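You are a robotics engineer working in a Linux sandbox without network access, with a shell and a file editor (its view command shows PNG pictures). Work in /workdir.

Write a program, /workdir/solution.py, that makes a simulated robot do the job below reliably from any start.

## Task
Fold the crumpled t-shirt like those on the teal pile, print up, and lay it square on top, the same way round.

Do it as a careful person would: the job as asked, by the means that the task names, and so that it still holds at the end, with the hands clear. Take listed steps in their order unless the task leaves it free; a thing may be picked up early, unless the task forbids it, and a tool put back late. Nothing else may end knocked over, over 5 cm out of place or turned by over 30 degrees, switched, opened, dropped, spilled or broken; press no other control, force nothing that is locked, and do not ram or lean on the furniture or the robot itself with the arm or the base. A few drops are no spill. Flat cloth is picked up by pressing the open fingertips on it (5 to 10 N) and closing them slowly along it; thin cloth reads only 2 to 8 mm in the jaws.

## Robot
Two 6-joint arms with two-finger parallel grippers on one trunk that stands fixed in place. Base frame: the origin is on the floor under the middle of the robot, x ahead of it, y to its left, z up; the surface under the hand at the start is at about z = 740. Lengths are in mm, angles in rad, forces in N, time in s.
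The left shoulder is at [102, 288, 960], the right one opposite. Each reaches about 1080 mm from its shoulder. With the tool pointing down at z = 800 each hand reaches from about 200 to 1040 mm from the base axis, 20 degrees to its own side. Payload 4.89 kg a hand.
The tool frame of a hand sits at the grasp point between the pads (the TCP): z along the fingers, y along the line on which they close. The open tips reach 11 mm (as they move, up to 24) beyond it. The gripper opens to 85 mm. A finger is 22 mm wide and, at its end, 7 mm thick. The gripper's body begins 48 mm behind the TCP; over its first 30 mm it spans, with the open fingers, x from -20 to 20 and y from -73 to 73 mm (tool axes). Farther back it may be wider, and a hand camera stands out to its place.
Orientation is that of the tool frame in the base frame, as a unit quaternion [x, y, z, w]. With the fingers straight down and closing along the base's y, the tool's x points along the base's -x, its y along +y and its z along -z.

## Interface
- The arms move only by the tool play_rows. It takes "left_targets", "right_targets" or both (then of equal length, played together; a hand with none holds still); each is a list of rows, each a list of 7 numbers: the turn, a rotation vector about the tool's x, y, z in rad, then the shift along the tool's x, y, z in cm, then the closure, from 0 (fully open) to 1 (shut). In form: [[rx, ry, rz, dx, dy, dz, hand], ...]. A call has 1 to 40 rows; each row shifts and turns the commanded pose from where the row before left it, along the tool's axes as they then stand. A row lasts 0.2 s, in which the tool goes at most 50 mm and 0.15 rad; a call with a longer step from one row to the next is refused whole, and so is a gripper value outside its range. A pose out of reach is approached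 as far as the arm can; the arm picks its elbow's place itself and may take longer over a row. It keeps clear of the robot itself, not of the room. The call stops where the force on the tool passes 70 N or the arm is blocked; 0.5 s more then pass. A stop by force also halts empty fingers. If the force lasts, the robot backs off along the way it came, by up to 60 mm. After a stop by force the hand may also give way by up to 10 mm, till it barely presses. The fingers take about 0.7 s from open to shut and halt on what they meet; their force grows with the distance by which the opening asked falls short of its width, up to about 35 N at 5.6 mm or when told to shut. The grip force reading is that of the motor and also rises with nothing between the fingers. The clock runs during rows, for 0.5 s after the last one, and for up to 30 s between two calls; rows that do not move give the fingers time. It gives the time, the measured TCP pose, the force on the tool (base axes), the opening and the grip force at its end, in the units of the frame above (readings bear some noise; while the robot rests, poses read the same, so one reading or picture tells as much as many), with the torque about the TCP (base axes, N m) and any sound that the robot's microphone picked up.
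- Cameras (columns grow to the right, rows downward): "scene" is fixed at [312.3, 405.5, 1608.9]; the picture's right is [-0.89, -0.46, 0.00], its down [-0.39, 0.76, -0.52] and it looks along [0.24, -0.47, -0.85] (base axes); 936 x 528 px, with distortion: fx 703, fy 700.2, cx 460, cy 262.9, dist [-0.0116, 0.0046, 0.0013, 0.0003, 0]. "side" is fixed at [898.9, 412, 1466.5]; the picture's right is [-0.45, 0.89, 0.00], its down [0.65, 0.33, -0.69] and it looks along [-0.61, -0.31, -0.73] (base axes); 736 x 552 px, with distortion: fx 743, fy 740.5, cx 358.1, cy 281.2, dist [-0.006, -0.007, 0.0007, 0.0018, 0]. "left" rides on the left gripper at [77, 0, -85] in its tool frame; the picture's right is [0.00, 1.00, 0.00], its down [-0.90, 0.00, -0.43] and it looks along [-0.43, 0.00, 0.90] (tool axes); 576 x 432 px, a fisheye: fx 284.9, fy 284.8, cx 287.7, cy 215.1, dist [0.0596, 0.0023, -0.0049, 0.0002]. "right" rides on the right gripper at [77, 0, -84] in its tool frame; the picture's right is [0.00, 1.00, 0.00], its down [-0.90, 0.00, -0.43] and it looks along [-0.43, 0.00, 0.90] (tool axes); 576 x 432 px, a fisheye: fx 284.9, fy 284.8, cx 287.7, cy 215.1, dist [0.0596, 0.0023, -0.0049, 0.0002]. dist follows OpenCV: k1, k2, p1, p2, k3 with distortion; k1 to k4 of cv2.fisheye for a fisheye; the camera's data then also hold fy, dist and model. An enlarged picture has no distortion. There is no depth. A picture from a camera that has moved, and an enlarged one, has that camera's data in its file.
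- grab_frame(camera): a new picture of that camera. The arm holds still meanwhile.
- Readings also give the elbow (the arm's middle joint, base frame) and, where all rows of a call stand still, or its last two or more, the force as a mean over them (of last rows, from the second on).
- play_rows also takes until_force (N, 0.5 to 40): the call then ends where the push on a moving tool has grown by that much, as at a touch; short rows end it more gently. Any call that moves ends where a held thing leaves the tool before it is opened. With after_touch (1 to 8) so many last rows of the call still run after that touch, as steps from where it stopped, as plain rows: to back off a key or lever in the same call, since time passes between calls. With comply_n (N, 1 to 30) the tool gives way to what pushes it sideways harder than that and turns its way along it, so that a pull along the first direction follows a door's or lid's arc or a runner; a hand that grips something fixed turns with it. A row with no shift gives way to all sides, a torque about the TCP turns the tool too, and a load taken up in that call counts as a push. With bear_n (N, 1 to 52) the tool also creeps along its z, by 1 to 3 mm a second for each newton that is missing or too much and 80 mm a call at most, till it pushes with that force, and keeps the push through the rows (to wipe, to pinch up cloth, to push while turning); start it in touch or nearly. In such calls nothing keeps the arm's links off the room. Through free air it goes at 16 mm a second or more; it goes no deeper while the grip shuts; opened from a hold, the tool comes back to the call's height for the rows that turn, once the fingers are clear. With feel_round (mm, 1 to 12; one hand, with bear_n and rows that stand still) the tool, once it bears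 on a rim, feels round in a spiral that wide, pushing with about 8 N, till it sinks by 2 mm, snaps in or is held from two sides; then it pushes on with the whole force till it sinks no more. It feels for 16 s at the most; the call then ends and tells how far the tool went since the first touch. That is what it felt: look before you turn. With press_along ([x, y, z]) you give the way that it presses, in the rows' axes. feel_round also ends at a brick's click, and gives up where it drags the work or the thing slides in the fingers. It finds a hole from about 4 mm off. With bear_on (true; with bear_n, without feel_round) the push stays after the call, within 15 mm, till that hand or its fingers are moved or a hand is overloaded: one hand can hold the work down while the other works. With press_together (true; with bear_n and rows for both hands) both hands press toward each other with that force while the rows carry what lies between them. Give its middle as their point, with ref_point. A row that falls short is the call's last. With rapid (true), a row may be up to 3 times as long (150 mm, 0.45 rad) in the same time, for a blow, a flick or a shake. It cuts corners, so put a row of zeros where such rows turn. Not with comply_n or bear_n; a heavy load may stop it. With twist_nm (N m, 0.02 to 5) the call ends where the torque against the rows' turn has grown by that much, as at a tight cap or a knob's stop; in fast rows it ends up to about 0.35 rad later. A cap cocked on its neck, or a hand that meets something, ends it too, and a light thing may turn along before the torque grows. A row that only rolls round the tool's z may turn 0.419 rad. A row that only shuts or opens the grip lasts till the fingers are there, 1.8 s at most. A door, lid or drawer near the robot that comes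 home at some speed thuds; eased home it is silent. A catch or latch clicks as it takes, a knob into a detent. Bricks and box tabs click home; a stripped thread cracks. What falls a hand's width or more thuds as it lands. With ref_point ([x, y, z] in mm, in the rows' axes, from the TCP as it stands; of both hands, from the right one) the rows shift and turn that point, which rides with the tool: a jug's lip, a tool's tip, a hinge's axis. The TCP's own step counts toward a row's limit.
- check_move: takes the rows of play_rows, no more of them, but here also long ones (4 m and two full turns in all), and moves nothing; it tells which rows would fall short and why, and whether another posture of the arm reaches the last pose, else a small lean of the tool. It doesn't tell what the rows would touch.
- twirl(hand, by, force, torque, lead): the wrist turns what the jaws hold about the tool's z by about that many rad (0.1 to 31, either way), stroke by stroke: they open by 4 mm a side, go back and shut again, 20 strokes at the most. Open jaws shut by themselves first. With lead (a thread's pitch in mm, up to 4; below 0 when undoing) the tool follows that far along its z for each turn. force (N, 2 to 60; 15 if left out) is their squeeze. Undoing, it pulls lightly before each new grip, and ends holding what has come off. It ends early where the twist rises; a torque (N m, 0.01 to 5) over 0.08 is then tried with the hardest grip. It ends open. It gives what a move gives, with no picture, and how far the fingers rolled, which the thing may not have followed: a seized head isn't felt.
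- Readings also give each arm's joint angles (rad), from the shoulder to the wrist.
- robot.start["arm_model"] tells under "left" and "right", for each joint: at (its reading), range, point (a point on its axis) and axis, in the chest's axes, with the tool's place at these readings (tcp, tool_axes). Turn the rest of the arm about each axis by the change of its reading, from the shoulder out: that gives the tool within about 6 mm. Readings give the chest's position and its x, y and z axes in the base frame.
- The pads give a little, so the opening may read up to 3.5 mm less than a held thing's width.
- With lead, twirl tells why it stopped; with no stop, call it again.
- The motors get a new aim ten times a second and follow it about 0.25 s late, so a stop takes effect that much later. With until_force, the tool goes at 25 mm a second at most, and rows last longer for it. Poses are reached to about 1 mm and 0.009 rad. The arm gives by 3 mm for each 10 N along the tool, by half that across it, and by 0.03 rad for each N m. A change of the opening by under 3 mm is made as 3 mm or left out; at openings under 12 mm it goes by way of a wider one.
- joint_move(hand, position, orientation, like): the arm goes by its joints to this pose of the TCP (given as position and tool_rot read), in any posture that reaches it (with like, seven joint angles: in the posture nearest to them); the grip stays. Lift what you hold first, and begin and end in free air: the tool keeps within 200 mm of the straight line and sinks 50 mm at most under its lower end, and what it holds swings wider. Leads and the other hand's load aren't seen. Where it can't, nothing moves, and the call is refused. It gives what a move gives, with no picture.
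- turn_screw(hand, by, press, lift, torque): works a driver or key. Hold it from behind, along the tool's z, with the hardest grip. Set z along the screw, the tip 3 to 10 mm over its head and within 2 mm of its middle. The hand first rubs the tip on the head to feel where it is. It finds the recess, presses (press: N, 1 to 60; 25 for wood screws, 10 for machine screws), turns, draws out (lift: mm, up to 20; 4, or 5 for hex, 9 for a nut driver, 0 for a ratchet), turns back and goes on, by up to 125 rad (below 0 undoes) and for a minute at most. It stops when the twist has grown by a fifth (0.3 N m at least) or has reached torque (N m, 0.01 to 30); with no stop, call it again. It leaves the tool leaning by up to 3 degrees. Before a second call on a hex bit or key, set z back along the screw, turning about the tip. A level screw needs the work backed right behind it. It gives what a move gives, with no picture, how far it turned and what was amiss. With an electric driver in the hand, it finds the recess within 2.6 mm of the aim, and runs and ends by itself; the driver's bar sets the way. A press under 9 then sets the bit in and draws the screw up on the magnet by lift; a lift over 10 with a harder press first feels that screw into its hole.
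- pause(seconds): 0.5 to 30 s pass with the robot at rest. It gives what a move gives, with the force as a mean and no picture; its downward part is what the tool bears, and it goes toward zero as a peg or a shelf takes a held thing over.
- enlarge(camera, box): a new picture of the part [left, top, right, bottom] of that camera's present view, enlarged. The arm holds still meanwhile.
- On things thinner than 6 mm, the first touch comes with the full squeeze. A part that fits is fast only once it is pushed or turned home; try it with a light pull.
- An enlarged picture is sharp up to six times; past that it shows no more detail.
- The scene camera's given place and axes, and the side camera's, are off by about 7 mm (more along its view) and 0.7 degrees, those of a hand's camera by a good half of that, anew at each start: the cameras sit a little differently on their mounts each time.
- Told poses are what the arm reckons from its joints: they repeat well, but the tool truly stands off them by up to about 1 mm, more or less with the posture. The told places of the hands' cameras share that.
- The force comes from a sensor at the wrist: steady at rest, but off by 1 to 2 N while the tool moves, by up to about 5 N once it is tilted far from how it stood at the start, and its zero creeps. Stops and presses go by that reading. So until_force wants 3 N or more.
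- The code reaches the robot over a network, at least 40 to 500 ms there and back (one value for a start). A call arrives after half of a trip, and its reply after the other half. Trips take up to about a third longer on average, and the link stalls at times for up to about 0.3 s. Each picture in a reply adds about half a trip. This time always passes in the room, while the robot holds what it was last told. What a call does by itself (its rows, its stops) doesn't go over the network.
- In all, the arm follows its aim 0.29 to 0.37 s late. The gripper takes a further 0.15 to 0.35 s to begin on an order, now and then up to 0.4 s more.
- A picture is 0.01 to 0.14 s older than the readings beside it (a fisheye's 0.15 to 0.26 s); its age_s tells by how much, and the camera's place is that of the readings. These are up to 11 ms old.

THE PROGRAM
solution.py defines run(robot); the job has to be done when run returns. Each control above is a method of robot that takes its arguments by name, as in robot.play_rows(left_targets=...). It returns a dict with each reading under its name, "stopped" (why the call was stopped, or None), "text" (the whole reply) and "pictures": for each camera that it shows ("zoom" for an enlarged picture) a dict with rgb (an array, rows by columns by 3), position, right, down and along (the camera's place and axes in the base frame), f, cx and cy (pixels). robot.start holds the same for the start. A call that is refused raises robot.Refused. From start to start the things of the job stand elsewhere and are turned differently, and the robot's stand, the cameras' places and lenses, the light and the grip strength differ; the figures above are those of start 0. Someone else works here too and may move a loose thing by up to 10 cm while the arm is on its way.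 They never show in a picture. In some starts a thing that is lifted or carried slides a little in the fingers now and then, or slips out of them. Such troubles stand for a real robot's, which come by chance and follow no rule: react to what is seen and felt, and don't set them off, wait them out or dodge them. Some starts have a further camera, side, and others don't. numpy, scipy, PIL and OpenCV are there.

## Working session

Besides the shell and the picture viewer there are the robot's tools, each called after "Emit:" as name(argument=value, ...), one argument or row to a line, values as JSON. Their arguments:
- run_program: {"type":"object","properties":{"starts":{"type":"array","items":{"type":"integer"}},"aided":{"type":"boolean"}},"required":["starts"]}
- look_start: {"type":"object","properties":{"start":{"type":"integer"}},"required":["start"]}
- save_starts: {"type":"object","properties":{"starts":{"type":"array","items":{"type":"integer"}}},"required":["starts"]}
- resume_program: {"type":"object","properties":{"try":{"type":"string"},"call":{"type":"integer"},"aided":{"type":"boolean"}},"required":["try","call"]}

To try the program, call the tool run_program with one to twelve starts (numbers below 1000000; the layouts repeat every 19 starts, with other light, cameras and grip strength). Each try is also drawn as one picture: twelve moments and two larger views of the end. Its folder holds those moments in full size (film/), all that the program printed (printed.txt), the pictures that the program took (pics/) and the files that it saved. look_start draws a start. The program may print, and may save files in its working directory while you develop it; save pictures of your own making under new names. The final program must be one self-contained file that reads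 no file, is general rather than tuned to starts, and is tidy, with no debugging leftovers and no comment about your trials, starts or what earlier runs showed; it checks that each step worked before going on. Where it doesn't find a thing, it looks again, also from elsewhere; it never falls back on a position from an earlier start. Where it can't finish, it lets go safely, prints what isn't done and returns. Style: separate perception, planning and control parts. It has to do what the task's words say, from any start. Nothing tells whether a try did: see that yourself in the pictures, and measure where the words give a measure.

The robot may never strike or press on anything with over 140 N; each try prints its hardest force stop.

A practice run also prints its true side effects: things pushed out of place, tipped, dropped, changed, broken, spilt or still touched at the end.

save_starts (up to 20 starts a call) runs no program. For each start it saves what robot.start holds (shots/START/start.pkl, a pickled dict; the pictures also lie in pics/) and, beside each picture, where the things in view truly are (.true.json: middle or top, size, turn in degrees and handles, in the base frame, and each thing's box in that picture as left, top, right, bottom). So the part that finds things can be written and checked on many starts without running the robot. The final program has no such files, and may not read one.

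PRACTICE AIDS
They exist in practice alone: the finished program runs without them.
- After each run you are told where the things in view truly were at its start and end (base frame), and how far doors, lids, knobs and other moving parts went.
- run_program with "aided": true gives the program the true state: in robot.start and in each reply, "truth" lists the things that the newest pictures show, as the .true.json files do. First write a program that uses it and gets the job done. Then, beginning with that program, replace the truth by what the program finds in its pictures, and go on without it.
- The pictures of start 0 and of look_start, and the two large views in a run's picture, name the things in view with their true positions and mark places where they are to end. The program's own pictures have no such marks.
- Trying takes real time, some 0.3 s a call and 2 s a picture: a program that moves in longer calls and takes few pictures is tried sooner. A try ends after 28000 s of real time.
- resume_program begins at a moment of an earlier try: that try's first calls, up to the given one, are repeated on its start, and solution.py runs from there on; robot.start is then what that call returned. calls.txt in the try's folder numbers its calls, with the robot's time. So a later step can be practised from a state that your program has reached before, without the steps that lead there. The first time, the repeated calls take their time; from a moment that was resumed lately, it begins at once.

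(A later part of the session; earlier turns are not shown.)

```bash
cd /workdir; cat src/d_plans.py
```

```text
# --------------------------------------------------------------------------
# Planning: where to take the cloth
# --------------------------------------------------------------------------

Spot = namedtuple("Spot", "point closing")     # a place to pinch, and the line on which the fingers close
Hold = namedtuple("Hold", "spots span depth")  # two spots, the cloth between them and how far it hangs

SHOULDER, CUFF, HEM_CORNER = HALF_OUTLINE[[4, 5, 8]]
REACH = CUFF[0]
PINCH_GAP = 48.0
ROLL_HEIGHT = 190.0   # low enough for both ends of the shirt to stay on the table
RUN_UP = 27.0         # how far a hand goes before it pushes the pile
FOLD_LIP = 10.0       # how far inside the end of the pile the fingertips let go of the last fold


def tip_spot(tip, inset=22):
    return Spot(tip[0] + inset * tip[1], tip[1])


def edge_spot(patch, frame, local, inward):
    """The first spot, going inward near a point of the shirt, where both fingertips stand on the cloth."""
    inward = frame.vector(unit(vec(inward)))
    line = frame.point(local) + np.arange(-20, 60)[:, None] * inward
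    finger = (PINCH_GAP / 2 + 4) * across(inward)
    depths = np.minimum(patch.depth(line + finger), patch.depth(line - finger))
    return Spot(line[np.argmax(depths >= min(15, depths.max()))], across(inward))


class Side:
    """What shows of one side of a matched shirt: the frames of its shoulder and hem, its sleeve and corner."""

    def __init__(self, match, sign):
        self.match, self.sign = match, sign
        self.shoulder = match.part(vec(170 * sign, 45), 180)
        self.hem = match.part(HEM_CORNER * [sign, 1], 150)
        self.corner = self.tip_near((self.hem or match.frame).point(HEM_CORNER * [sign, 1]), 40 if self.hem else 130)
        self.sleeve = self.shoulder and self.tip_near(self.shoulder.point(CUFF * [sign, 1]), 40)

    def tip_near(self, point, radius):
        return next((tip_spot(tip, 32) for tip in self.match.patch.tips() if norm(tip[0] - point) < radius), None)

    def seam_hold(self):
        """Shoulder and hem corner: the shirt hangs open from them."""
        if not (self.shoulder and self.corner):
            return None
        shoulder = edge_spot(self.match.patch, self.shoulder, SHOULDER * [self.sign, 1], [-0.4 * self.sign, 0.9])
        return Hold([shoulder, self.corner], norm(HEM_CORNER - SHOULDER), SHOULDER[0] + REACH)

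    def rough_hold(self):
        """The edges nearest to shoulder and hem corner of a shirt that lies mostly open."""
        patch, frame = self.match.patch, self.match.frame
        if patch.area < 0.62 * SHIRT.area:
            return None
        edges = [patch.outline[norm(patch.outline - frame.point(local * [self.sign, 1])).argmin()]
                 for local in (SHOULDER, HEM_CORNER)]
        return Hold([tip_spot((edge, unit(patch.centre - edge)), 32) for edge in edges],
                    norm(HEM_CORNER - SHOULDER), SHOULDER[0] + REACH)

    def fold_hold(self, widths, flatness):
        """Both ends of the side fold of a shirt that lies flat and print up, for its widths at collar and hem."""
        patch = self.match.patch
        if not (self.shoulder and self.hem and self.match.print_up and patch.area > 0.75 * SHIRT.area):
            return None
        if self.match.flatness(self.sign, self.shoulder) < flatness:
            return None
        top = vec(self.sign * widths[0] / 2, np.interp(widths[0] / 2, *HALF_OUTLINE[:6].T))
        bottom = vec(self.sign * widths[1] / 2, LENGTH)
        return Hold([edge_spot(patch, self.shoulder, top, [0, 1]), edge_spot(patch, self.hem, bottom, [0, -1])],
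                    norm(bottom - top), widths[0] / 2 + REACH)


def cross_spots(patch, strip, level):
    """Spots on both long edges of a shirt with folded sides, so far from its collar."""
    return [edge_spot(patch, strip.frame, [side * strip.width / 2, level], [-side, 0]) for side in (1, -1)]


def loose_tips(plan, patch):
    """The jutting points of a heap, those that are sharp and lie on the table first."""
    tips = sorted(patch.tips(), key=lambda tip: plan.parallax_at(tip[0]) / 60 - tip[2] - 0.1 * tip[1][0])
    return [tip_spot(tip) for tip in tips]


def top_spot(pile, attempt):
    """Where to feel for cloth that lies on the pile."""
    return Spot(pile.frame.point([(0, 110), (0, 260), (80, 180), (-80, 180)][attempt % 4]), pile.frame.vector([0, 1]))


def tail_spot(patch, held):
    """The end of a drawn-out bundle that is farthest from the hand that holds it."""
    end = patch.outline[norm(patch.outline - held).argmax()]
    return tip_spot((end, unit(patch.points[norm(patch.points - end) < 50].mean(0) - end)))


# --------------------------------------------------------------------------
# Planning: how the hands get there
# --------------------------------------------------------------------------

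def fingertip(gap):
    """How far the fingertips stand beyond the TCP at this opening."""
    return 11 + 13 * (1 - (gap / FULL_GAP) ** 2.4)


def fingertips(poses):
    return {hand: pose.point + fingertip(pose.gap) * pose.axes[:, 2] for hand, pose in poses.items()}


def yaw_of(axes):
    return wrap(heading(axes[:, 1]) - math.pi / 2)


def view_pose(eye, pitch):
    """The open hand's pose whose camera stands at `eye` and looks `pitch` ahead of straight down."""
    axes = tool_axes(0, pitch - 0.44)
    return Pose(vec(eye) - axes @ [77, 0, -85], axes, FULL_GAP)


def best_poses(paths, options, gap):
    """From each hand's options (costs, points, axes), those that the arms can take at once, the best first."""
    usable = {}
    for hand, (costs, points, axes) in options.items():
        keep = paths.feasible(hand, points, axes)[1] & (paths.arms[hand].slack(points, axes) > 22) & (costs < np.inf)
        usable[hand] = costs[keep], points[keep], axes[keep], paths.arms[hand].solve(points, axes)[1][keep, 4:]
    costs, points, axes, spheres = zip(*usable.values())
    total = costs[0]
    if len(options) == 2:
        apart = norm(spheres[0][:, None, :, None] - spheres[1][:, None]) - Arm.RADII[4:, None] - Arm.RADII[4:]
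        apart = apart.min((2, 3))
        total = costs[0][:, None] + costs[1] + 0.02 * np.maximum(90 - apart, 0) + np.where(apart < 35, np.inf, 0)
    for flat in np.argsort(total, None)[:24]:
        if total.flat[flat] < np.inf:
            picks = zip(options, points, axes, np.unravel_index(flat, total.shape))
            yield total.flat[flat], {hand: Pose(p[k], a[k], gap) for hand, p, a, k in picks}


def pinch_options(paths, hand, spot, turn, care, floor):
    """Poses with both fingertips on a spot that stay comfortable after a turn."""
    skew, flip, tilt = (part.ravel() for part in np.meshgrid(
        np.arange(-5, 5) * math.pi / 10, [1, -1], np.arange(-5, 6) * 0.15))
    yaw = wrap(heading(spot.closing) + flip * math.pi / 2 + skew)
    axes = rotation(yaw[:, None] * UP) @ rotation(tilt[:, None] * [0, -1, 0]) @ tool_axes()
    points = vec(spot.point, floor) - fingertip(PINCH_GAP) * axes[..., 2] + 11 * abs(axes[:, 2, :1]) * UP
    joints, usable = paths.feasible(hand, points + 80 * UP, axes)
    costs = care * abs(skew) + 1.5 * abs(tilt) + 0.1 * abs(joints[:, 5]) + 0.2 * abs(yaw + turn)
    return np.where(usable & (abs(yaw + turn) < 2.2), costs, np.inf), points, axes


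def pinch_choices(paths, spots, turn=0.0, care=1.0, floor=TABLE):
    """Poses (hand -> Pose) for pinching the spots (hand -> Spot) at once, with their cost, the best first."""
    options = {hand: pinch_options(paths, hand, spot, turn, care, floor) for hand, spot in spots.items()}
    return list(best_poses(paths, options, PINCH_GAP))


def tow_legs(paths, poses, stops):
    """Legs that take two holding hands' fingertips through stops (hand -> point), as upright as they can be."""
    leans = np.array([[a, b, 0] for a, b in itertools.product(np.arange(-6, 7) * 0.15, repeat=2) if math.hypot(a, b) < 0.96])
    axes = {hand: rotation(leans) @ tool_axes(yaw_of(poses[hand].axes)) for hand in HANDS}
    legs = []
    for stop in stops:
        options = {hand: (norm(leans) ** 2 + norm(axes[hand][..., 2] - poses[hand].axes[:, 2]) ** 2,
                          stop[hand] - fingertip(0) * axes[hand][..., 2], axes[hand]) for hand in HANDS}
        found = paths.first(poses, ([leg] for _, leg in best_poses(paths, options, 0.0)))
        if not found:
            return None
        legs += found
        poses = found[0]
    return legs


def shifted(poses, shift):
    return {hand: pose._replace(point=pose.point + shift) for hand, pose in poses.items()}


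def approaches(now, poses):
    """Ways to hover over the poses: from above, or low from each hand's own side."""
    hover = shifted(poses, 30 * UP)
    yield [{hand: pose._replace(point=vec(pose.point[:2], np.clip(now[hand].point[2], *pose.point[2] + [50, 180])))
            for hand, pose in poses.items()}, hover]
    for spread in ((0, 200), (200, 0), (200, 200), (0, 350), (350, 0)) if len(poses) == 2 else ():
        yield [{hand: poses[hand]._replace(point=poses[hand].point + [0, SIDE[hand] * out, 130])
                for hand, out in zip(HANDS, spread)}, shifted(poses, 80 * UP), hover]


class Line(namedtuple("Line", "span yaws")):
    """Both hands side by side with cloth between them."""

    def straight(self):
        return self._replace(yaws=dict.fromkeys(HANDS, 0.0))

    def eased(self, slack):
        return self._replace(span=self.span - slack)

    def at(self, x, y, z, tilt=0.0, angle=0.0):
        """The poses with their middle at a place, facing the heading `angle` and tilted toward it."""
        half = self.span / 2 * across(direction(angle))
        axes = rotation([0, 0, angle]) @ rotation([0, -tilt, 0])
        return {hand: Pose(vec(vec(x, y) + SIDE[hand] * half, z), axes @ tool_axes(self.yaws[hand])) for hand in HANDS}


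def line_of(poses):
    """Two holding hands as they will stand side by side."""
    apart = poses["left"].point - poses["right"].point
    turn = wrap(math.pi / 2 - heading(apart))
    return Line(norm(apart), {hand: np.clip(wrap(yaw_of(poses[hand].axes) + turn), -2.2, 2.2) for hand in HANDS})


def lifts(poses, x, y, z):
    """Ways for two hands to lift what they hold and to stand side by side at a place or a little ahead of it."""
    line = line_of(poses)
    middle = (poses["left"].point + poses["right"].point)[:2] / 2
    for ahead, rise, turned in itertools.product((0, 80), (300, 130), (line, line.straight())):
        yield [shifted(poses, 60 * UP), turned.eased(20).at(np.clip(middle[0], 450, 680), middle[1], TABLE + rise),
               turned.at(x + ahead, y, z)]


def roll_stops(tips, pile, pile_top):
    """The way of two fingertips (hand -> point) that draw a shirt's middle over its hem and onto the pile."""
    first = np.mean(list(tips.values()), axis=0)[:2]
    last, half = pile.frame.point([0, pile.length - FOLD_LIP]), norm(tips["left"] - tips["right"]) / 2
    length, rise = norm(last - first), pile_top - TABLE
    profile = (30, 0.6 * ROLL_HEIGHT), (110, ROLL_HEIGHT), (length / 2, ROLL_HEIGHT), (length - 140, ROLL_HEIGHT), (length, rise + 26)
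    stops = []
    for way, height in profile:
        share, stop = way / length, {}
        for hand, tip in tips.items():
            end = last + pile.frame.vector([math.copysign(half, dot(tip[:2] - first, pile.frame.vector([1, 0]))), 0])
            stop[hand] = vec(tip[:2] + share * (end - tip[:2]), TABLE + height)
        stops.append(stop)
    return stops


def roll_choices(paths, spots, pile, pile_top):
    """Poses for pinching two spots from which the hands get to the pile, those that lean least first."""
    choices = []
    for order in (spots, spots[::-1]):
        stops = roll_stops({hand: spot.point for hand, spot in zip(HANDS, order)}, pile, pile_top)
        for cost, poses in pinch_choices(paths, dict(zip(HANDS, order)), care=4)[:4]:
            legs = tow_legs(paths, poses, stops)
            if legs:
                choices.append((cost + sum(4 * (1 + pose.axes[2, 2]) for pose in legs[-1].values()), poses))
    return [poses for _, poses in sorted(choices, key=lambda choice: choice[0])]


def beside(block, side, tilt, facing, along=0.0, clear=0.0):
    """Open fingertips side by side at the foot of a block's long side, leaning away from it."""
    axes = tool_axes(heading(block.frame.vector([facing, 0])), -tilt * side * facing)
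    touch = block.frame.point([side * (block.width / 2 + 11 * math.cos(tilt) + clear), block.length / 2 - along])
    return Pose(vec(touch, TABLE + 5 + 11 * abs(math.sin(tilt))) - fingertip(FULL_GAP) * axes[:, 2], axes, FULL_GAP)


def pushes(pile, y):
    """Ways for one hand to slide the pile to a y, or else a part of the way there."""
    if not pile.upright():
        pile = Block(None, pile.length + 10, pile.width).placed(pile.centre(), wrap(pile.frame.angle, math.pi) + math.pi / 2)
    way = y - pile.centre()[1]
    for share, tilt, hand in itertools.product((1, 0.5), (0.12, 0, -0.12, -0.24, -0.36, -0.48), HANDS[::-1]):
        goal = pile.moved([0, share * way])
        first, home, last = ({hand: beside(block, -np.sign(way), tilt, -1, clear=clear)}
                             for block, clear in ((pile, 5 + RUN_UP), (goal, 5), (goal, 35)))
        yield [shifted(first, 130 * UP), shifted(first, 65 * UP), first, home, last, shifted(last, 130 * UP)]


def turns(pile, goal):
    """Ways for both hands to take the pile by its long sides and to turn it onto a block's place."""
    turn = wrap(goal.frame.angle - pile.frame.angle)
    facing = np.sign(math.cos(pile.frame.angle + turn / 2))
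    leans = (0.12, 0.12), (0, 0.12), (0.12, 0), (0, 0), (-0.12, 0), (0, -0.12)
    for tilts, along in itertools.product(leans, (0, 55, 110, -55)):
        near, held, last = ({hand: beside(block, SIDE[hand], tilt, facing, along, clear) for hand, tilt in zip(HANDS, tilts)}
                            for block, clear in ((pile, 30), (pile, 0), (goal, 30)))
        yield [shifted(near, 100 * UP), shifted(near, 65 * UP), near, held, *carried(held, pile, goal), last, shifted(last, 100 * UP)]


def frame_between(poses):
    """The frame midway between two hands, with its x toward the left one."""
    left, right = (point[:2] for point in map(fingertips(poses).get, HANDS))
    return Frame((left + right) / 2, heading(left - right))


def carried(poses, block, goal):
    """Legs that take two hands along with a block onto another's place; it turns where it stands upright."""
    turn, legs = wrap(goal.frame.angle - block.frame.angle), []
    for share in np.linspace(0, 1, 10)[1:]:
        way = share ** 3 if block.upright() else 1 - (1 - share) ** 3
        spin, centre = rotation(share * turn * UP), block.centre() + [share, way] * (goal.centre() - block.centre())
        legs.append({hand: Pose(vec(centre, 0) + spin @ (pose.point - vec(block.centre(), 0)), spin @ pose.axes)
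                     for hand, pose in poses.items()})
    return legs
```

```bash
cd /workdir; cat src/e_control.py; sed -n 1,260p src/f_job.py
```

```text
# --------------------------------------------------------------------------
# Control
# --------------------------------------------------------------------------

FAST, BRISK, CALM, SLOW = 140, 100, 70, 40   # mm a row
PINCH_FORCE, CLAMP_FORCE, FIRM_GRIP = 7.0, 8.0, 12.0
SQUEEZE = 4.0                                # mm by which each hand presses in on the pile


class Hands:
    """Plays checked paths on the robot and makes sure that they were followed."""

    def __init__(self, robot):
        self.robot, self.state, self.paths = robot, robot.start, Paths(robot.start)
        self.gaps = {hand: FULL_GAP for hand in HANDS}

    def poses(self):
        return {hand: Pose(vec(self.state[hand + "_position"]),
                           Rotation.from_quat(self.state[hand + "_tool_rot"]).as_matrix(), self.gaps[hand])
                for hand in HANDS}

    def holding(self):
        return [hand for hand in HANDS if self.gaps[hand] == 0
                and self.state[hand + "_finger_gap"] > 0.7 and self.state[hand + "_grip_force"] > 0.8]

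    def span(self):
        return norm(vec(self.state["left_position"]) - self.state["right_position"])

    def call(self, rows, **options):
        try:
            self.state = self.robot.play_rows(**{hand + "_targets": r for hand, r in rows.items()}, **options)
        except self.robot.Refused as refusal:
            raise Trouble(f"a move was refused: {refusal}")
        for hand, r in rows.items():
            self.gaps[hand] = FULL_GAP * (1 - r[-1][6])

    def settle(self):
        self.state = self.robot.pause(seconds=1)

    def move(self, legs, step, **options):
        tracks, held = self.paths.thin(self.paths.tracks(self.poses(), legs), step), self.holding()
        rows = {}
        for hand in {hand for leg in legs for hand in leg}:
            points, axes, gaps = tracks[hand]
            shifts = (np.diff(points, axis=0)[:, None] @ axes[:-1])[:, 0] / 10
            rows[hand] = np.c_[turn_between(axes[:-1], axes[1:]), shifts, 1 - gaps[1:] / FULL_GAP].tolist()
        for first in range(0, len(tracks["left"].point) - 1, 40):
            self.call({hand: r[first:first + 40] for hand, r in rows.items()},
                      **({"rapid": True} if step > 48 else options))
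            if self.state["stopped"]:
                raise Trouble(f"a move was stopped: {self.state['stopped']}")
        for hand, pose in self.poses().items():
            if norm(pose.point - tracks[hand].point[-1]) > 20:
                raise Trouble(f"the {hand} hand fell short")
        self.check_hold(held)

    def check_hold(self, hands):
        for hand in set(hands) - set(self.holding()):
            raise Trouble(f"the {hand} hand has no cloth")

    def go(self, options, step):
        """Follows the first list of legs that the arms can follow."""
        legs = self.paths.first(self.poses(), options)
        if not legs:
            raise Trouble("the hands cannot get there")
        self.move(legs, step)
        return legs

    def begin(self, ways):
        """Takes empty hands, straight or by a detour, to the start of the first way that they can follow."""
        now = self.poses()
        detours = [[]] + [[{hand: Pose(vec(x, now[hand].point[1] + SIDE[hand] * out, max(now[hand].point[2], 1000)),
                                       tool_axes(yaw * yaw_of(now[hand].axes))) for hand in HANDS}]
                          for yaw, out, x in itertools.product((1, 0), (0, 150), (560, 680))]
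        for way, detour in itertools.product(ways, detours):
            if self.paths.first(now, [detour + way]):
                self.move(detour + way[:1], FAST)
                return way[1:]
        raise Trouble("the hands cannot get there")

    def travel(self, goals):
        self.begin([goal] for goal in goals)

    def lower(self, legs):
        """Goes down beside something hard, the last leg by touch."""
        self.move(legs[:1], SLOW)
        self.move(legs[1:2], 10, until_force=15)

    def set_gaps(self, hands, gaps, **options):
        self.call({hand: [[0.0] * 6 + [1 - gap / FULL_GAP] for gap in gaps] for hand in hands}, **options)

    def pinch(self, choices):
        """Presses the open fingertips on the cloth at the first poses that can be reached, and shuts them."""
        now = self.poses()
        legs = self.go((way for poses in choices for way in approaches(now, poses)), FAST)
        self.move([shifted(legs[-1], -23 * UP)], 20)
        empty = list(legs[-1])
        for gap in (PINCH_GAP, 62, 75):
            self.set_gaps(empty, [0.7 * gap, 0.4 * gap, 0], bear_n=PINCH_FORCE)
            empty = [hand for hand in empty if hand not in self.holding()]
            if not empty or gap == 75:
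                break
            now = self.poses()
            self.move([{hand: Pose(now[hand].point + 15 * UP) for hand in empty}], 20)
            self.set_gaps(empty, [gap + 14])
            self.move([{hand: Pose(now[hand].point) for hand in empty}], 20)
        self.check_hold(legs[-1])
        self.tighten()

    def tighten(self):
        """Shuts again those fingers that have halted on the soft cloth before they squeezed it."""
        for gap in (6, 4, 6, 8):
            weak = [hand for hand in self.holding() if self.state[hand + "_grip_force"] < FIRM_GRIP]
            if weak:
                self.set_gaps(weak, [gap, 0])

    def stretch(self, most, force):
        """Draws the hands apart until the cloth between them is taut."""
        now = self.poses()
        apart = unit(now["left"].point - now["right"].point)
        reach = max(most - self.span(), 10) / 2
        for share in (1, 0.7, 0.4, 0.1):
            ends = {hand: now[hand].point + SIDE[hand] * apart * reach * share for hand in HANDS}
            if all(self.paths.feasible(hand, ends[hand], now[hand].axes)[1] for hand in HANDS):
                break
        count = math.ceil(reach * share / 20)
        self.call({hand: [[0.0, 0.0, 0.0, *((ends[hand] - pose.point) @ pose.axes / count / 10).tolist(), 1.0]] * count
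                   for hand, pose in now.items()}, until_force=force)
        self.check_hold(HANDS)

    def clamp(self, poses):
        """Closes in toward the poses until both hands touch; gives the poses at which they would hold fast."""
        now, rows = self.poses(), {}
        for hand, pose in poses.items():
            inward = unit(pose.point - now[hand].point) @ now[hand].axes
            rows[hand] = [[0.0, 0.0, 0.0, *(inward * step / 10).tolist(), 0.0] for step in [5] * 2 + [2] * 17]
        self.call(rows, until_force=CLAMP_FORCE)
        if not self.state["stopped"]:
            raise Trouble("the hands did not meet the pile")
        now = self.poses()
        apart = unit(now["left"].point - now["right"].point)
        return {hand: pose._replace(point=pose.point - SIDE[hand] * SQUEEZE * apart) for hand, pose in now.items()}

    def release(self, hands):
        """Opens the fingers and draws them up out of the cloth."""
        self.set_gaps(hands, [PINCH_GAP])
        now = self.poses()
        self.go(([{hand: Pose(now[hand].point + 70 * UP - back * now[hand].axes[:, 2]) for hand in hands}]
                 for back in (40, 0, -25)), 46)

    def pictures(self, hands):
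        """New pictures from the hands' cameras, classified and with the robot masked out."""
        pictures = []
        for hand in hands:
            picture = dict(self.robot.grab_frame(camera=hand)["pictures"][hand])
            picture.update({key: vec(picture[key]) for key in ("position", "right", "down", "along")})
            picture["classes"] = classify(picture["rgb"])
            picture["free"] = free_sight(picture, self.paths.in_view(hand, self.poses()))
            pictures.append(picture)
        return pictures
# --------------------------------------------------------------------------
# The job
# --------------------------------------------------------------------------

TIP = fingertip(0)
ROUNDS = 45                               # looks at the loose shirt, each followed by one step
STRIP_WIDTHS = np.array([280.0, 262.0])   # between the side folds, at the collar and at the hem
FOLD_LEVEL = 381.0                        # from the collar to where the last fold is pinched
BAY = 60.0                                # how far from its stand at the hem the pile is turned
SHIRT_HEIGHT = 20.0                       # of a folded shirt


class Bench:
    """The table and the pile on it: finds them, looks at them and moves the pile about."""

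    def __init__(self, hands):
        self.hands, self.paths = hands, hands.paths
        self.room = None
        self.home = None                        # where the pile belongs
        self.park = None                        # where it waits while the shirt is spread
        self.under = Frame(np.zeros(2), 0.0)    # the pile's frame as seen from the print on top
        self.top = None                         # the frame and outline of the top shirt as last seen

    def note(self, **changes):
        self.room = self.paths.room = self.room._replace(**changes)

    def survey(self):
        for middle in (0, -250, 250):
            pictures = []
            for pitch in (0.35, 0.75):
                self.hands.travel({hand: view_pose((400, middle + SIDE[hand] * 330, z), pitch) for hand in HANDS}
                                  for z in (1480, 1400, 1300))
                pictures += self.hands.pictures(HANDS)
            patches = Plan(pictures, (100, -1400), (1500, 1400)).patches()
            for patch in sorted(patches, key=lambda p: -boxiness(p))[:2]:
                try:
                    pile, top = measure_pile(self.close_pictures(patch.centre), patch.centre)
                    if top < TABLE + 12 or pile.length > 480:
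                        raise Trouble("that is not the pile")
                    self.room = self.paths.room = measure_room(pictures, pile, top)
                    self.home = self.park = pile
                    return
                except Trouble as trouble:
                    print(f"Looking again: {trouble}.")
        raise Trouble("the pile and its table were not found")

    def close_pictures(self, near):
        """Two pictures of a place by one hand, with the other hand out of the way."""
        hand, pictures = HANDS[int(near[1] < 0)], []
        aside = view_pose((400, -SIDE[hand] * 450, 1400), 0.5)
        for y in near[1] - SIDE[hand] * np.array([220, -20] if abs(near[1]) > 280 else [60, -180]):
            self.hands.travel({hand: view_pose((x, y, 1270), math.atan2(near[0] - x, 500) + 0.2), OTHER[hand]: aside}
                              for x in np.maximum(near[0] - [60, 140, 220], 330))
            pictures += self.hands.pictures([hand])
        return pictures

    def top_shirt(self, height):
        """The frame of the shirt on top of the pile, and the patch of cloth there."""
        near = self.room.pile.centre()
        return locate_print(self.close_pictures(near), near, height)

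    def find_pile(self):
        self.top = self.top_shirt(self.room.pile_top - 4)
        self.note(pile=self.room.pile._replace(frame=self.top[0].absolute(self.under)))
        return self.room.pile

    def check_pile(self):
        """Finds the waiting pile again. Where someone else has put it is its place from then on."""
        left = self.room.pile
        if norm(self.find_pile().centre() - left.centre()) > 25 and self.park is self.home:
            self.home = self.park = self.room.pile

    def count_in(self, under):
        """A new shirt is on top, from whose frame the pile's is `under`."""
        self.under = under
        self.note(pile_top=self.room.pile_top + SHIRT_HEIGHT)

    def count_out(self):
        self.under = Frame(np.zeros(2), 0.0)
        self.note(pile_top=self.room.pile_top - SHIRT_HEIGHT)

    def look(self, middle, hands=HANDS):
        """The plan of the table, seen from above a y."""
        room, offset = self.room, 240 * (len(hands) - 1)
        x = np.clip(room.front + 130, 330, 450)
        self.hands.travel({hand: view_pose((x, share * middle + SIDE[hand] * offset, z),
                                           math.atan2(room.front - 60 - x, z - TABLE) + 0.72) for hand in hands}
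                          for z in (1480, 1400, 1300) for share in (1, 0.7, 0.3))
        return Plan(self.hands.pictures(hands), (room.front - 12, room.right), (room.back, room.left))

    def loose_shirt(self, y, hands=HANDS):
        """The plan and the cloth beside the pile, looking first at `y` and then from elsewhere."""
        for middle in (y, self.middle() - 200, self.middle() + 200):
            plan = self.look(middle, hands)
            shown = plan.cloth[(self.room.pile.distance(plan.grid) < -20) & plan.seen]
            if len(hands) == 2 and (~shown).sum() * CELL ** 2 > 5000:
                self.check_pile()
            patches = plan.patches(self.room.pile.distance(plan.grid) > 30)
            if patches:
                return plan, patches[0]
        return None, None

    def side(self):
        """+1 where the pile waits on the left of the shirt, -1 on the right."""
        return 1 if self.park.centre()[1] > (self.room.left + self.room.right) / 2 else -1

    def cramped(self):
        """Whether the table ends too soon on the left for both hands to reach a pile on the shirt's right."""
        return self.side() < 0 and self.room.left < 540

    def free(self):
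        """The ends of the table's free part, from right to left."""
        edge = self.park.centre()[1] - self.side() * 180
        return (self.room.right, edge) if self.side() > 0 else (edge, self.room.left)

    def middle(self):
        """The y at which both hands best work on the free part of the table."""
        right, left = self.free()
        return np.clip(0, right + 410, left - 400)

    def lane(self):
        """Where the shirt is to lie once its sides are folded: along the table, its hem toward the pile."""
        room, width = self.room, STRIP_WIDTHS[0]
        y = np.clip(330, room.right + 985, room.left - 350) if self.side() < 0 else min(-390, room.left - 685)
        return Block(None, width, LENGTH).placed((max(room.front + 30, 380) + width / 2, y), math.pi * (self.side() < 0))

    @contextmanager
    def handling_pile(self):
        """Lets the hands come close to the pile."""
        self.paths.room = self.room._replace(pile_top=TABLE)
        try:
            yield
        finally:
            self.paths.room = self.room

    def slide_pile(self, y):
        for _ in range(3):
            pile = self.room.pile
            if abs(y - pile.centre()[1]) < 15:
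                return
            with self.handling_pile():
                legs = self.hands.begin(self.paths.exact(pushes(pile, y)))
                self.hands.lower(legs)
                (hand, start), = legs[1].items()
                try:
                    self.hands.move(legs[2:3], 25)
                finally:
                    way = self.hands.poses()[hand].point[1] - start.point[1]
                    self.room = self.room._replace(pile=pile.moved([0, way - np.clip(way, -RUN_UP, RUN_UP)]))
                self.hands.move(legs[3:], SLOW)

    def turn_pile(self, goal):
        pile = self.room.pile
        with self.handling_pile():
            legs = self.hands.begin(self.paths.exact(turns(pile, goal)))
            self.hands.lower(legs)
            held = self.hands.clamp(legs[2])
            grip = frame_between(held).relative(pile.frame)
            grip.origin[0] = 0
            grip = grip._replace(angle=0.0)
            try:
                self.hands.move([held] + carried(held, pile._replace(frame=frame_between(held).absolute(grip)), goal), 30)
            finally:
                self.room = self.room._replace(pile=pile._replace(frame=frame_between(self.hands.poses()).absolute(grip)))
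            self.hands.move(legs[-2:], SLOW)

    def fetch_pile(self, strip):
        """Brings the pile to the hem of a shirt whose sides are folded, the same way round; gives it as seen there.

        The hands feel where it stands crosswise. The camera's error along that line is also the error with which
        it showed the pile lengthwise before the turn."""
        self.check_pile()
        stand = self.room.pile._replace(frame=strip.frame.absolute(Frame([0, strip.length + 22], 0)))
        self.slide_pile(stand.centre()[1] + self.side() * BAY)
        lengthwise = self.find_pile().frame.vector([0, 1])
        self.turn_pile(stand)
        held = self.room.pile
        seen = held.placed(self.find_pile().centre(), held.frame.angle)
        error = held.frame.vector([held.frame.local(seen.centre())[0], 0])
        felt = held.moved(held.frame.vector([0, -dot(error, lengthwise)]))
        if norm(felt.centre() - seen.centre()) > 25:
            return self.room.pile
        self.note(pile=felt)
        return seen

    def return_pile(self, goal):
        """Takes the pile to its own or its waiting place, until it is seen to stand there."""
        for _ in range(3):
            pile = self.room.pile
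            if abs(wrap(pile.frame.angle - goal.frame.angle)) > 0.15 or abs(pile.centre()[0] - goal.centre()[0]) > 20:
                bays = pile.centre()[1] + self.side() * BAY * (not pile.upright()), self.side() * 120
                for y in bays:
                    if any(self.paths.exact(turns(self.room.pile, goal.at_y(y)))):
                        break
                    self.slide_pile(bays[1])
                self.turn_pile(goal.at_y(y))
            self.slide_pile(goal.centre()[1])
            pile = self.find_pile()
            if norm(pile.centre() - goal.centre()) < 25 and abs(wrap(pile.frame.angle - goal.frame.angle)) < 0.15:
                return
        raise Trouble("the pile is not back at its place")


class Job:
    """Looks at the shirt, takes the step that its state calls for, and looks again."""

    def __init__(self, robot):
        self.hands = Hands(robot)
        self.paths = self.hands.paths
        self.bench = Bench(self.hands)
        self.tried = Counter()
        self.pile_out = False   # the pile has left its waiting place
        self.stacked = False    # the shirt lies well on it

    def order(self):
        """The hand on the side of the collar and the hand on the side of the hem."""
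        return HANDS[::-self.bench.side()]

    # Opening the shirt out

    def pair_choices(self, hold, hang, care=1.0):
        """Poses for pinching a hold from which the cloth can be lifted to hang."""
        spots, now = dict(zip(self.order(), hold.spots)), self.hands.poses()
        turn = wrap(math.pi / 2 - heading(spots["left"].point - spots["right"].point))
        choices = pinch_choices(self.paths, spots, turn, care) if abs(turn) < 2 else []
        usable = (poses for _, poses in choices
                  if self.paths.first(now, approaches(now, poses)) and self.paths.first(poses, lifts(poses, *hang)))
        return list(itertools.islice(usable, 1))

    def spreading(self, depth):
        """Where cloth that hangs so far is to hang before it is spread, and the x at which it is to end."""
        room = self.bench.room
        end = min(max(room.front - 60, 360) + depth, room.back - 80)
        return (max(end - depth - 130, 320), self.bench.middle(), TABLE + depth + TIP + 40), end

    def spread(self, most, depth):
        """Hangs the cloth taut between both hands and drags it flat onto the table, away from the robot."""
        hang, end = self.spreading(depth)
        self.hands.go(lifts(self.hands.poses(), *hang), BRISK)
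        self.hands.stretch(most, 3)
        line = line_of(self.hands.poses()).eased(10)
        self.hands.go(([turned.at(x - 50, hang[1], TABLE + 70), turned.at(x, hang[1], TABLE + 40)]
                       for x in end - np.arange(0, 300, 25) for turned in (line, line.straight())), CALM)
        self.hands.release(HANDS)

    def hang(self, hand, y):
        """Lifts the shirt clear of the table with one hand, as near to a y as that hand gets; gives the place."""
        room, other = self.bench.room, OTHER[hand]
        x, now = np.clip(room.front + 280, 520, 680), self.hands.poses()
        rest = {other: Pose(vec(330, max(SIDE[other] * 620, room.right + 230), 1300), tool_axes(), FULL_GAP)}
        self.hands.go(([{hand: Pose(now[hand].point + rise * UP), **rest},
                        {hand: Pose(vec(x - nearer, y + SIDE[hand] * along, TABLE + 850), tool_axes())}]
                       for rise in (100, 0) for along in range(0, 1100, 60) for nearer in (0, 80)), FAST)
        return x, self.hands.poses()[hand].point[1]

    def draw_out(self, hand):
        """Hangs the shirt from one hand, lays it out long, takes its lowest end too and spreads it.

        Where that end was not got, it may have been drawn onto the pile: the next stroke is then shorter."""
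        bench, other, side = self.bench, OTHER[hand], SIDE[hand]
```

```bash
cd /workdir; sed -n 260,470p src/f_job.py
```

```text
        bench, other, side = self.bench, OTHER[hand], SIDE[hand]
        x, first = self.hang(hand, bench.free()[side < 0] + side * 110)
        last = np.clip(first + side * 830, bench.room.right + 250, bench.room.left + 60)
        self.hands.go(([{hand: Pose(vec(x, last - side * short, TABLE + 100), tool_axes())}]
                       for short in np.arange(0, 300, 60) + 240 * (self.tried["tail"] % 2)), BRISK)
        self.tried["tail"] += 1
        held = self.hands.poses()[hand].point[:2]
        patch = bench.loose_shirt(held[1] - side * 650, [other])[1]
        if not patch:
            raise Trouble("the shirt's free end is not in view")
        self.hands.pinch(poses for _, poses in pinch_choices(self.paths, {other: tail_spot(patch, held)}))
        self.tried["tail"] = 0
        self.spread(860, 500)

    def open_out(self, hold):
        """Hangs the shirt from one side and spreads it; this also turns it over."""
        choices = self.pair_choices(hold, self.spreading(hold.depth)[0])
        if choices:
            self.hands.pinch(choices)
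            self.spread(hold.span + 60, hold.depth)
        return bool(choices)

    def change_sides(self):
        """Holds the shirt up in the left hand while the right one slides the pile to the table's left end."""
        bench = self.bench
        self.hang("left", bench.room.left - 110)
        bench.park = bench.home.at_y(bench.room.left - 150)
        self.pile_out = True
        bench.slide_pile(bench.park.centre()[1])
        self.pile_out = False

    # Folding

    def fold_sides(self, hold, body):
        """Lifts one side fold, so that its flap falls behind, and lays the rest down in a zigzag."""
        lane, widths = self.bench.lane(), dict(zip(self.order(), STRIP_WIDTHS + 11))
        x, y = lane.frame.point([0, LENGTH - hold.span / 2])
        left, right = (hold.spots[self.order().index(hand)].point for hand in HANDS)
        way = np.sign(dot(across(right - left), body - left))
        hang = x - way * (hold.depth - 1.5 * lane.width + 80), y, TABLE + hold.depth + TIP + 30
        choices = self.pair_choices(hold, hang, care=4)
        if not choices:
            return False
        self.hands.pinch(choices)
        self.hands.go(lifts(self.hands.poses(), *hang), BRISK)
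        self.hands.stretch(hold.span + 40, 4)
        self.hands.settle()
        line = line_of(self.hands.poses()).eased(4)
        self.hands.move([{hand: line.at(x + way * (width / 2 + 10), y, TABLE + width + TIP + 20)[hand]
                          for hand, width in widths.items()}], 30)
        self.hands.go(([{hand: line.eased(slack).at(x - way * (width / 2 - 20), y, TABLE + 38, way * tilt)[hand]
                         for hand, width in widths.items()} for slack in (0, 22)] for tilt in (0.8, 0.4, 0)), 40)
        self.hands.release(HANDS)
        return True

    def roll(self, spots):
        """Takes a shirt with folded sides by its middle and draws it over its own hem onto the pile."""
        pile, top = self.bench.room.pile, self.bench.room.pile_top
        self.hands.pinch(roll_choices(self.paths, spots, pile, top))
        self.hands.move([shifted(self.hands.poses(), 25 * UP)], 25)
        self.hands.stretch(0, 2.5)
        now = self.hands.poses()
        legs = tow_legs(self.paths, now, roll_stops(fingertips(now), pile, top))
        self.hands.go([legs] if legs else [], 46)
        self.hands.set_gaps(HANDS, [30])
        now, ahead = self.hands.poses(), vec(pile.frame.vector([0, 1]), 0)
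        self.hands.go(([shifted(now, wipe * ahead - 6 * UP), shifted(now, wipe * ahead + 70 * UP)]
                       for wipe in (40, 20, 0)), 30)

    def stack(self):
        """Folds a shirt whose sides are neatly folded onto the pile, and keeps it there if it lies well."""
        bench = self.bench
        plan, patch = bench.loose_shirt(bench.middle())
        strip, flaw = measure_strip(plan, patch, STRIP_WIDTHS.mean()) if patch else (None, np.inf)
        self.judge("sides", flaw, "the sides are not folded neatly")
        self.pile_out = True
        pile = bench.fetch_pile(strip)
        self.roll(cross_spots(patch, strip, FOLD_LEVEL))
        frame, patch = bench.top_shirt(bench.room.pile_top + SHIRT_HEIGHT - 4)
        self.judge("stack", stacking_flaw(pile, frame, patch), "the shirt does not lie square on the pile")
        bench.count_in(frame.relative(pile.frame))
        self.stacked = True

    def deliver(self):
        """Takes the pile back to its place and makes sure that the shirt still lies well on it."""
        bench = self.bench
        bench.return_pile(bench.home)
        bench.park = bench.home
        if stacking_flaw(bench.room.pile, *bench.top) > 0.3 + self.leniency("stack"):
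            bench.count_out()
            self.stacked = False
            raise Trouble("the shirt has shifted on the pile")

    # Deciding

    def leniency(self, what):
        """The fault that may pass, which grows slowly with the attempts."""
        return 1 + 0.04 * max(self.tried[what] - 1, 0) ** 2

    def judge(self, what, flaw, complaint):
        self.tried[what] += 1
        if not flaw <= self.leniency(what):
            raise Trouble(complaint)

    def step(self):
        bench = self.bench
        plan, patch = bench.loose_shirt(bench.middle())
        if not patch:
            return self.clear_pile()
        match = Match(patch, plan.squares(patch))
        sides = [Side(match, sign) for sign in (1, -1)] if match.quality > 500 and not bench.cramped() else []
        sides.sort(key=lambda side: match.frame.vector([side.sign, 0])[0])
        holds = [side.fold_hold(STRIP_WIDTHS - 11, 0.92 - 0.006 * self.tried["open"]) for side in sides]
        if any(self.fold_sides(hold, patch.centre) for hold in holds if hold):
            self.tried["open"] = 0
            return self.stack()
        self.tried["open"] += 1
        stuck = self.tried["open"] % 7 == 0
        holds = [] if stuck else [*map(Side.seam_hold, sides), *map(Side.rough_hold, sides)]
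        if any(self.open_out(hold) for hold in holds if hold):
            return
        tips, skip = loose_tips(plan, patch), self.tried["tip"] % 3
        self.tried["tip"] += 1
        known = [side.sleeve if stuck else side.corner for side in sides if side.hem or side.shoulder]
        grasps = [(self.order()[not stuck], spot) for spot in known if spot]
        grasps += [("left" if bench.cramped() else self.order()[1], spot) for spot in tips[skip:] + tips[:skip]]
        grasps += [(OTHER[hand], spot) for hand, spot in grasps]
        self.hands.pinch(poses for hand, spot in grasps for _, poses in pinch_choices(self.paths, {hand: spot}))
        hand = self.hands.holding()[0]
        if bench.cramped() and hand == "left":
            self.change_sides()
        self.draw_out(hand)

    def set_aside(self, hand):
        """Lets the shirt down from one hand at the far end of the table's free part."""
        bench = self.bench
        x, y = self.hang(hand, bench.lane().frame.point([0, 220])[1])
        self.hands.move([{hand: Pose(vec(x, y, TABLE + 130), tool_axes())}], BRISK)
        self.hands.release([hand])

    def clear_pile(self):
        """Takes the shirt off the pile, if it lies on it or in its way."""
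        bench, room = self.bench, self.bench.room
        plan = bench.look((room.pile.centre()[1] + bench.middle()) / 2)
        patches = plan.patches(room.pile.distance(plan.grid) > 30)
        if patches and room.pile.distance(patches[0].outline).min() > 60:
            return
        tips = loose_tips(plan, patches[0]) if patches else []
        grasps = [(spot, TABLE) for spot in tips if room.pile.distance(spot.point) > 80]
        grasps += [(top_spot(room.pile, self.tried["top"]), room.pile_top + SHIRT_HEIGHT)]
        self.tried["top"] += 1
        self.hands.pinch(poses for spot, floor in grasps for hand in self.order()
                         for _, poses in pinch_choices(self.paths, {hand: spot}, floor=floor))
        self.tried["top"] = 0
        self.set_aside(self.hands.holding()[0])

    def let_go(self):
        """Frees the hands. The shirt is left only where it lies on the free part of the table."""
        self.hands.settle()
        now, (right, left) = self.hands.poses(), self.bench.free()
        for hand in self.hands.holding():
            _, y, z = now[hand].point
            if z > TABLE + 150 or not right < y < left:
                self.hands.set_gaps([OTHER[hand]], [FULL_GAP])
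                return self.set_aside(hand)
        self.hands.release(HANDS)

    def recover(self):
        """Gets on from a failed step: frees the hands, and clears and puts back a pile that was fetched in vain."""
        self.let_go()
        if self.stacked:
            self.bench.find_pile()
        elif self.pile_out:
            self.clear_pile()
            self.bench.find_pile()
            self.bench.return_pile(self.bench.park)
            self.pile_out = False

    def work(self):
        self.bench.survey()
        troubled = False
        for _ in range(ROUNDS):
            try:
                if troubled:
                    self.recover()
                if not self.stacked:
                    self.step()
                if self.stacked:
                    return self.deliver()
                troubled = False
            except FAULTS as fault:
                print(f"Trying again: {fault}.")
                troubled = True
        self.give_up()
        raise Trouble("the pile is not back at its place" if self.stacked else "the shirt is not folded on the pile")

    def give_up(self):
        """Lets go, puts the pile back and raises the hands, each as far as it can be done."""
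        bench = self.bench
        for action in (self.recover, lambda: bench.return_pile(bench.home), lambda: self.hands.release(HANDS)):
            with suppress(*FAULTS):
                action()


def run(robot):
    try:
        Job(robot).work()
    except FAULTS as fault:
        print(f"Not done: {fault}.")
```

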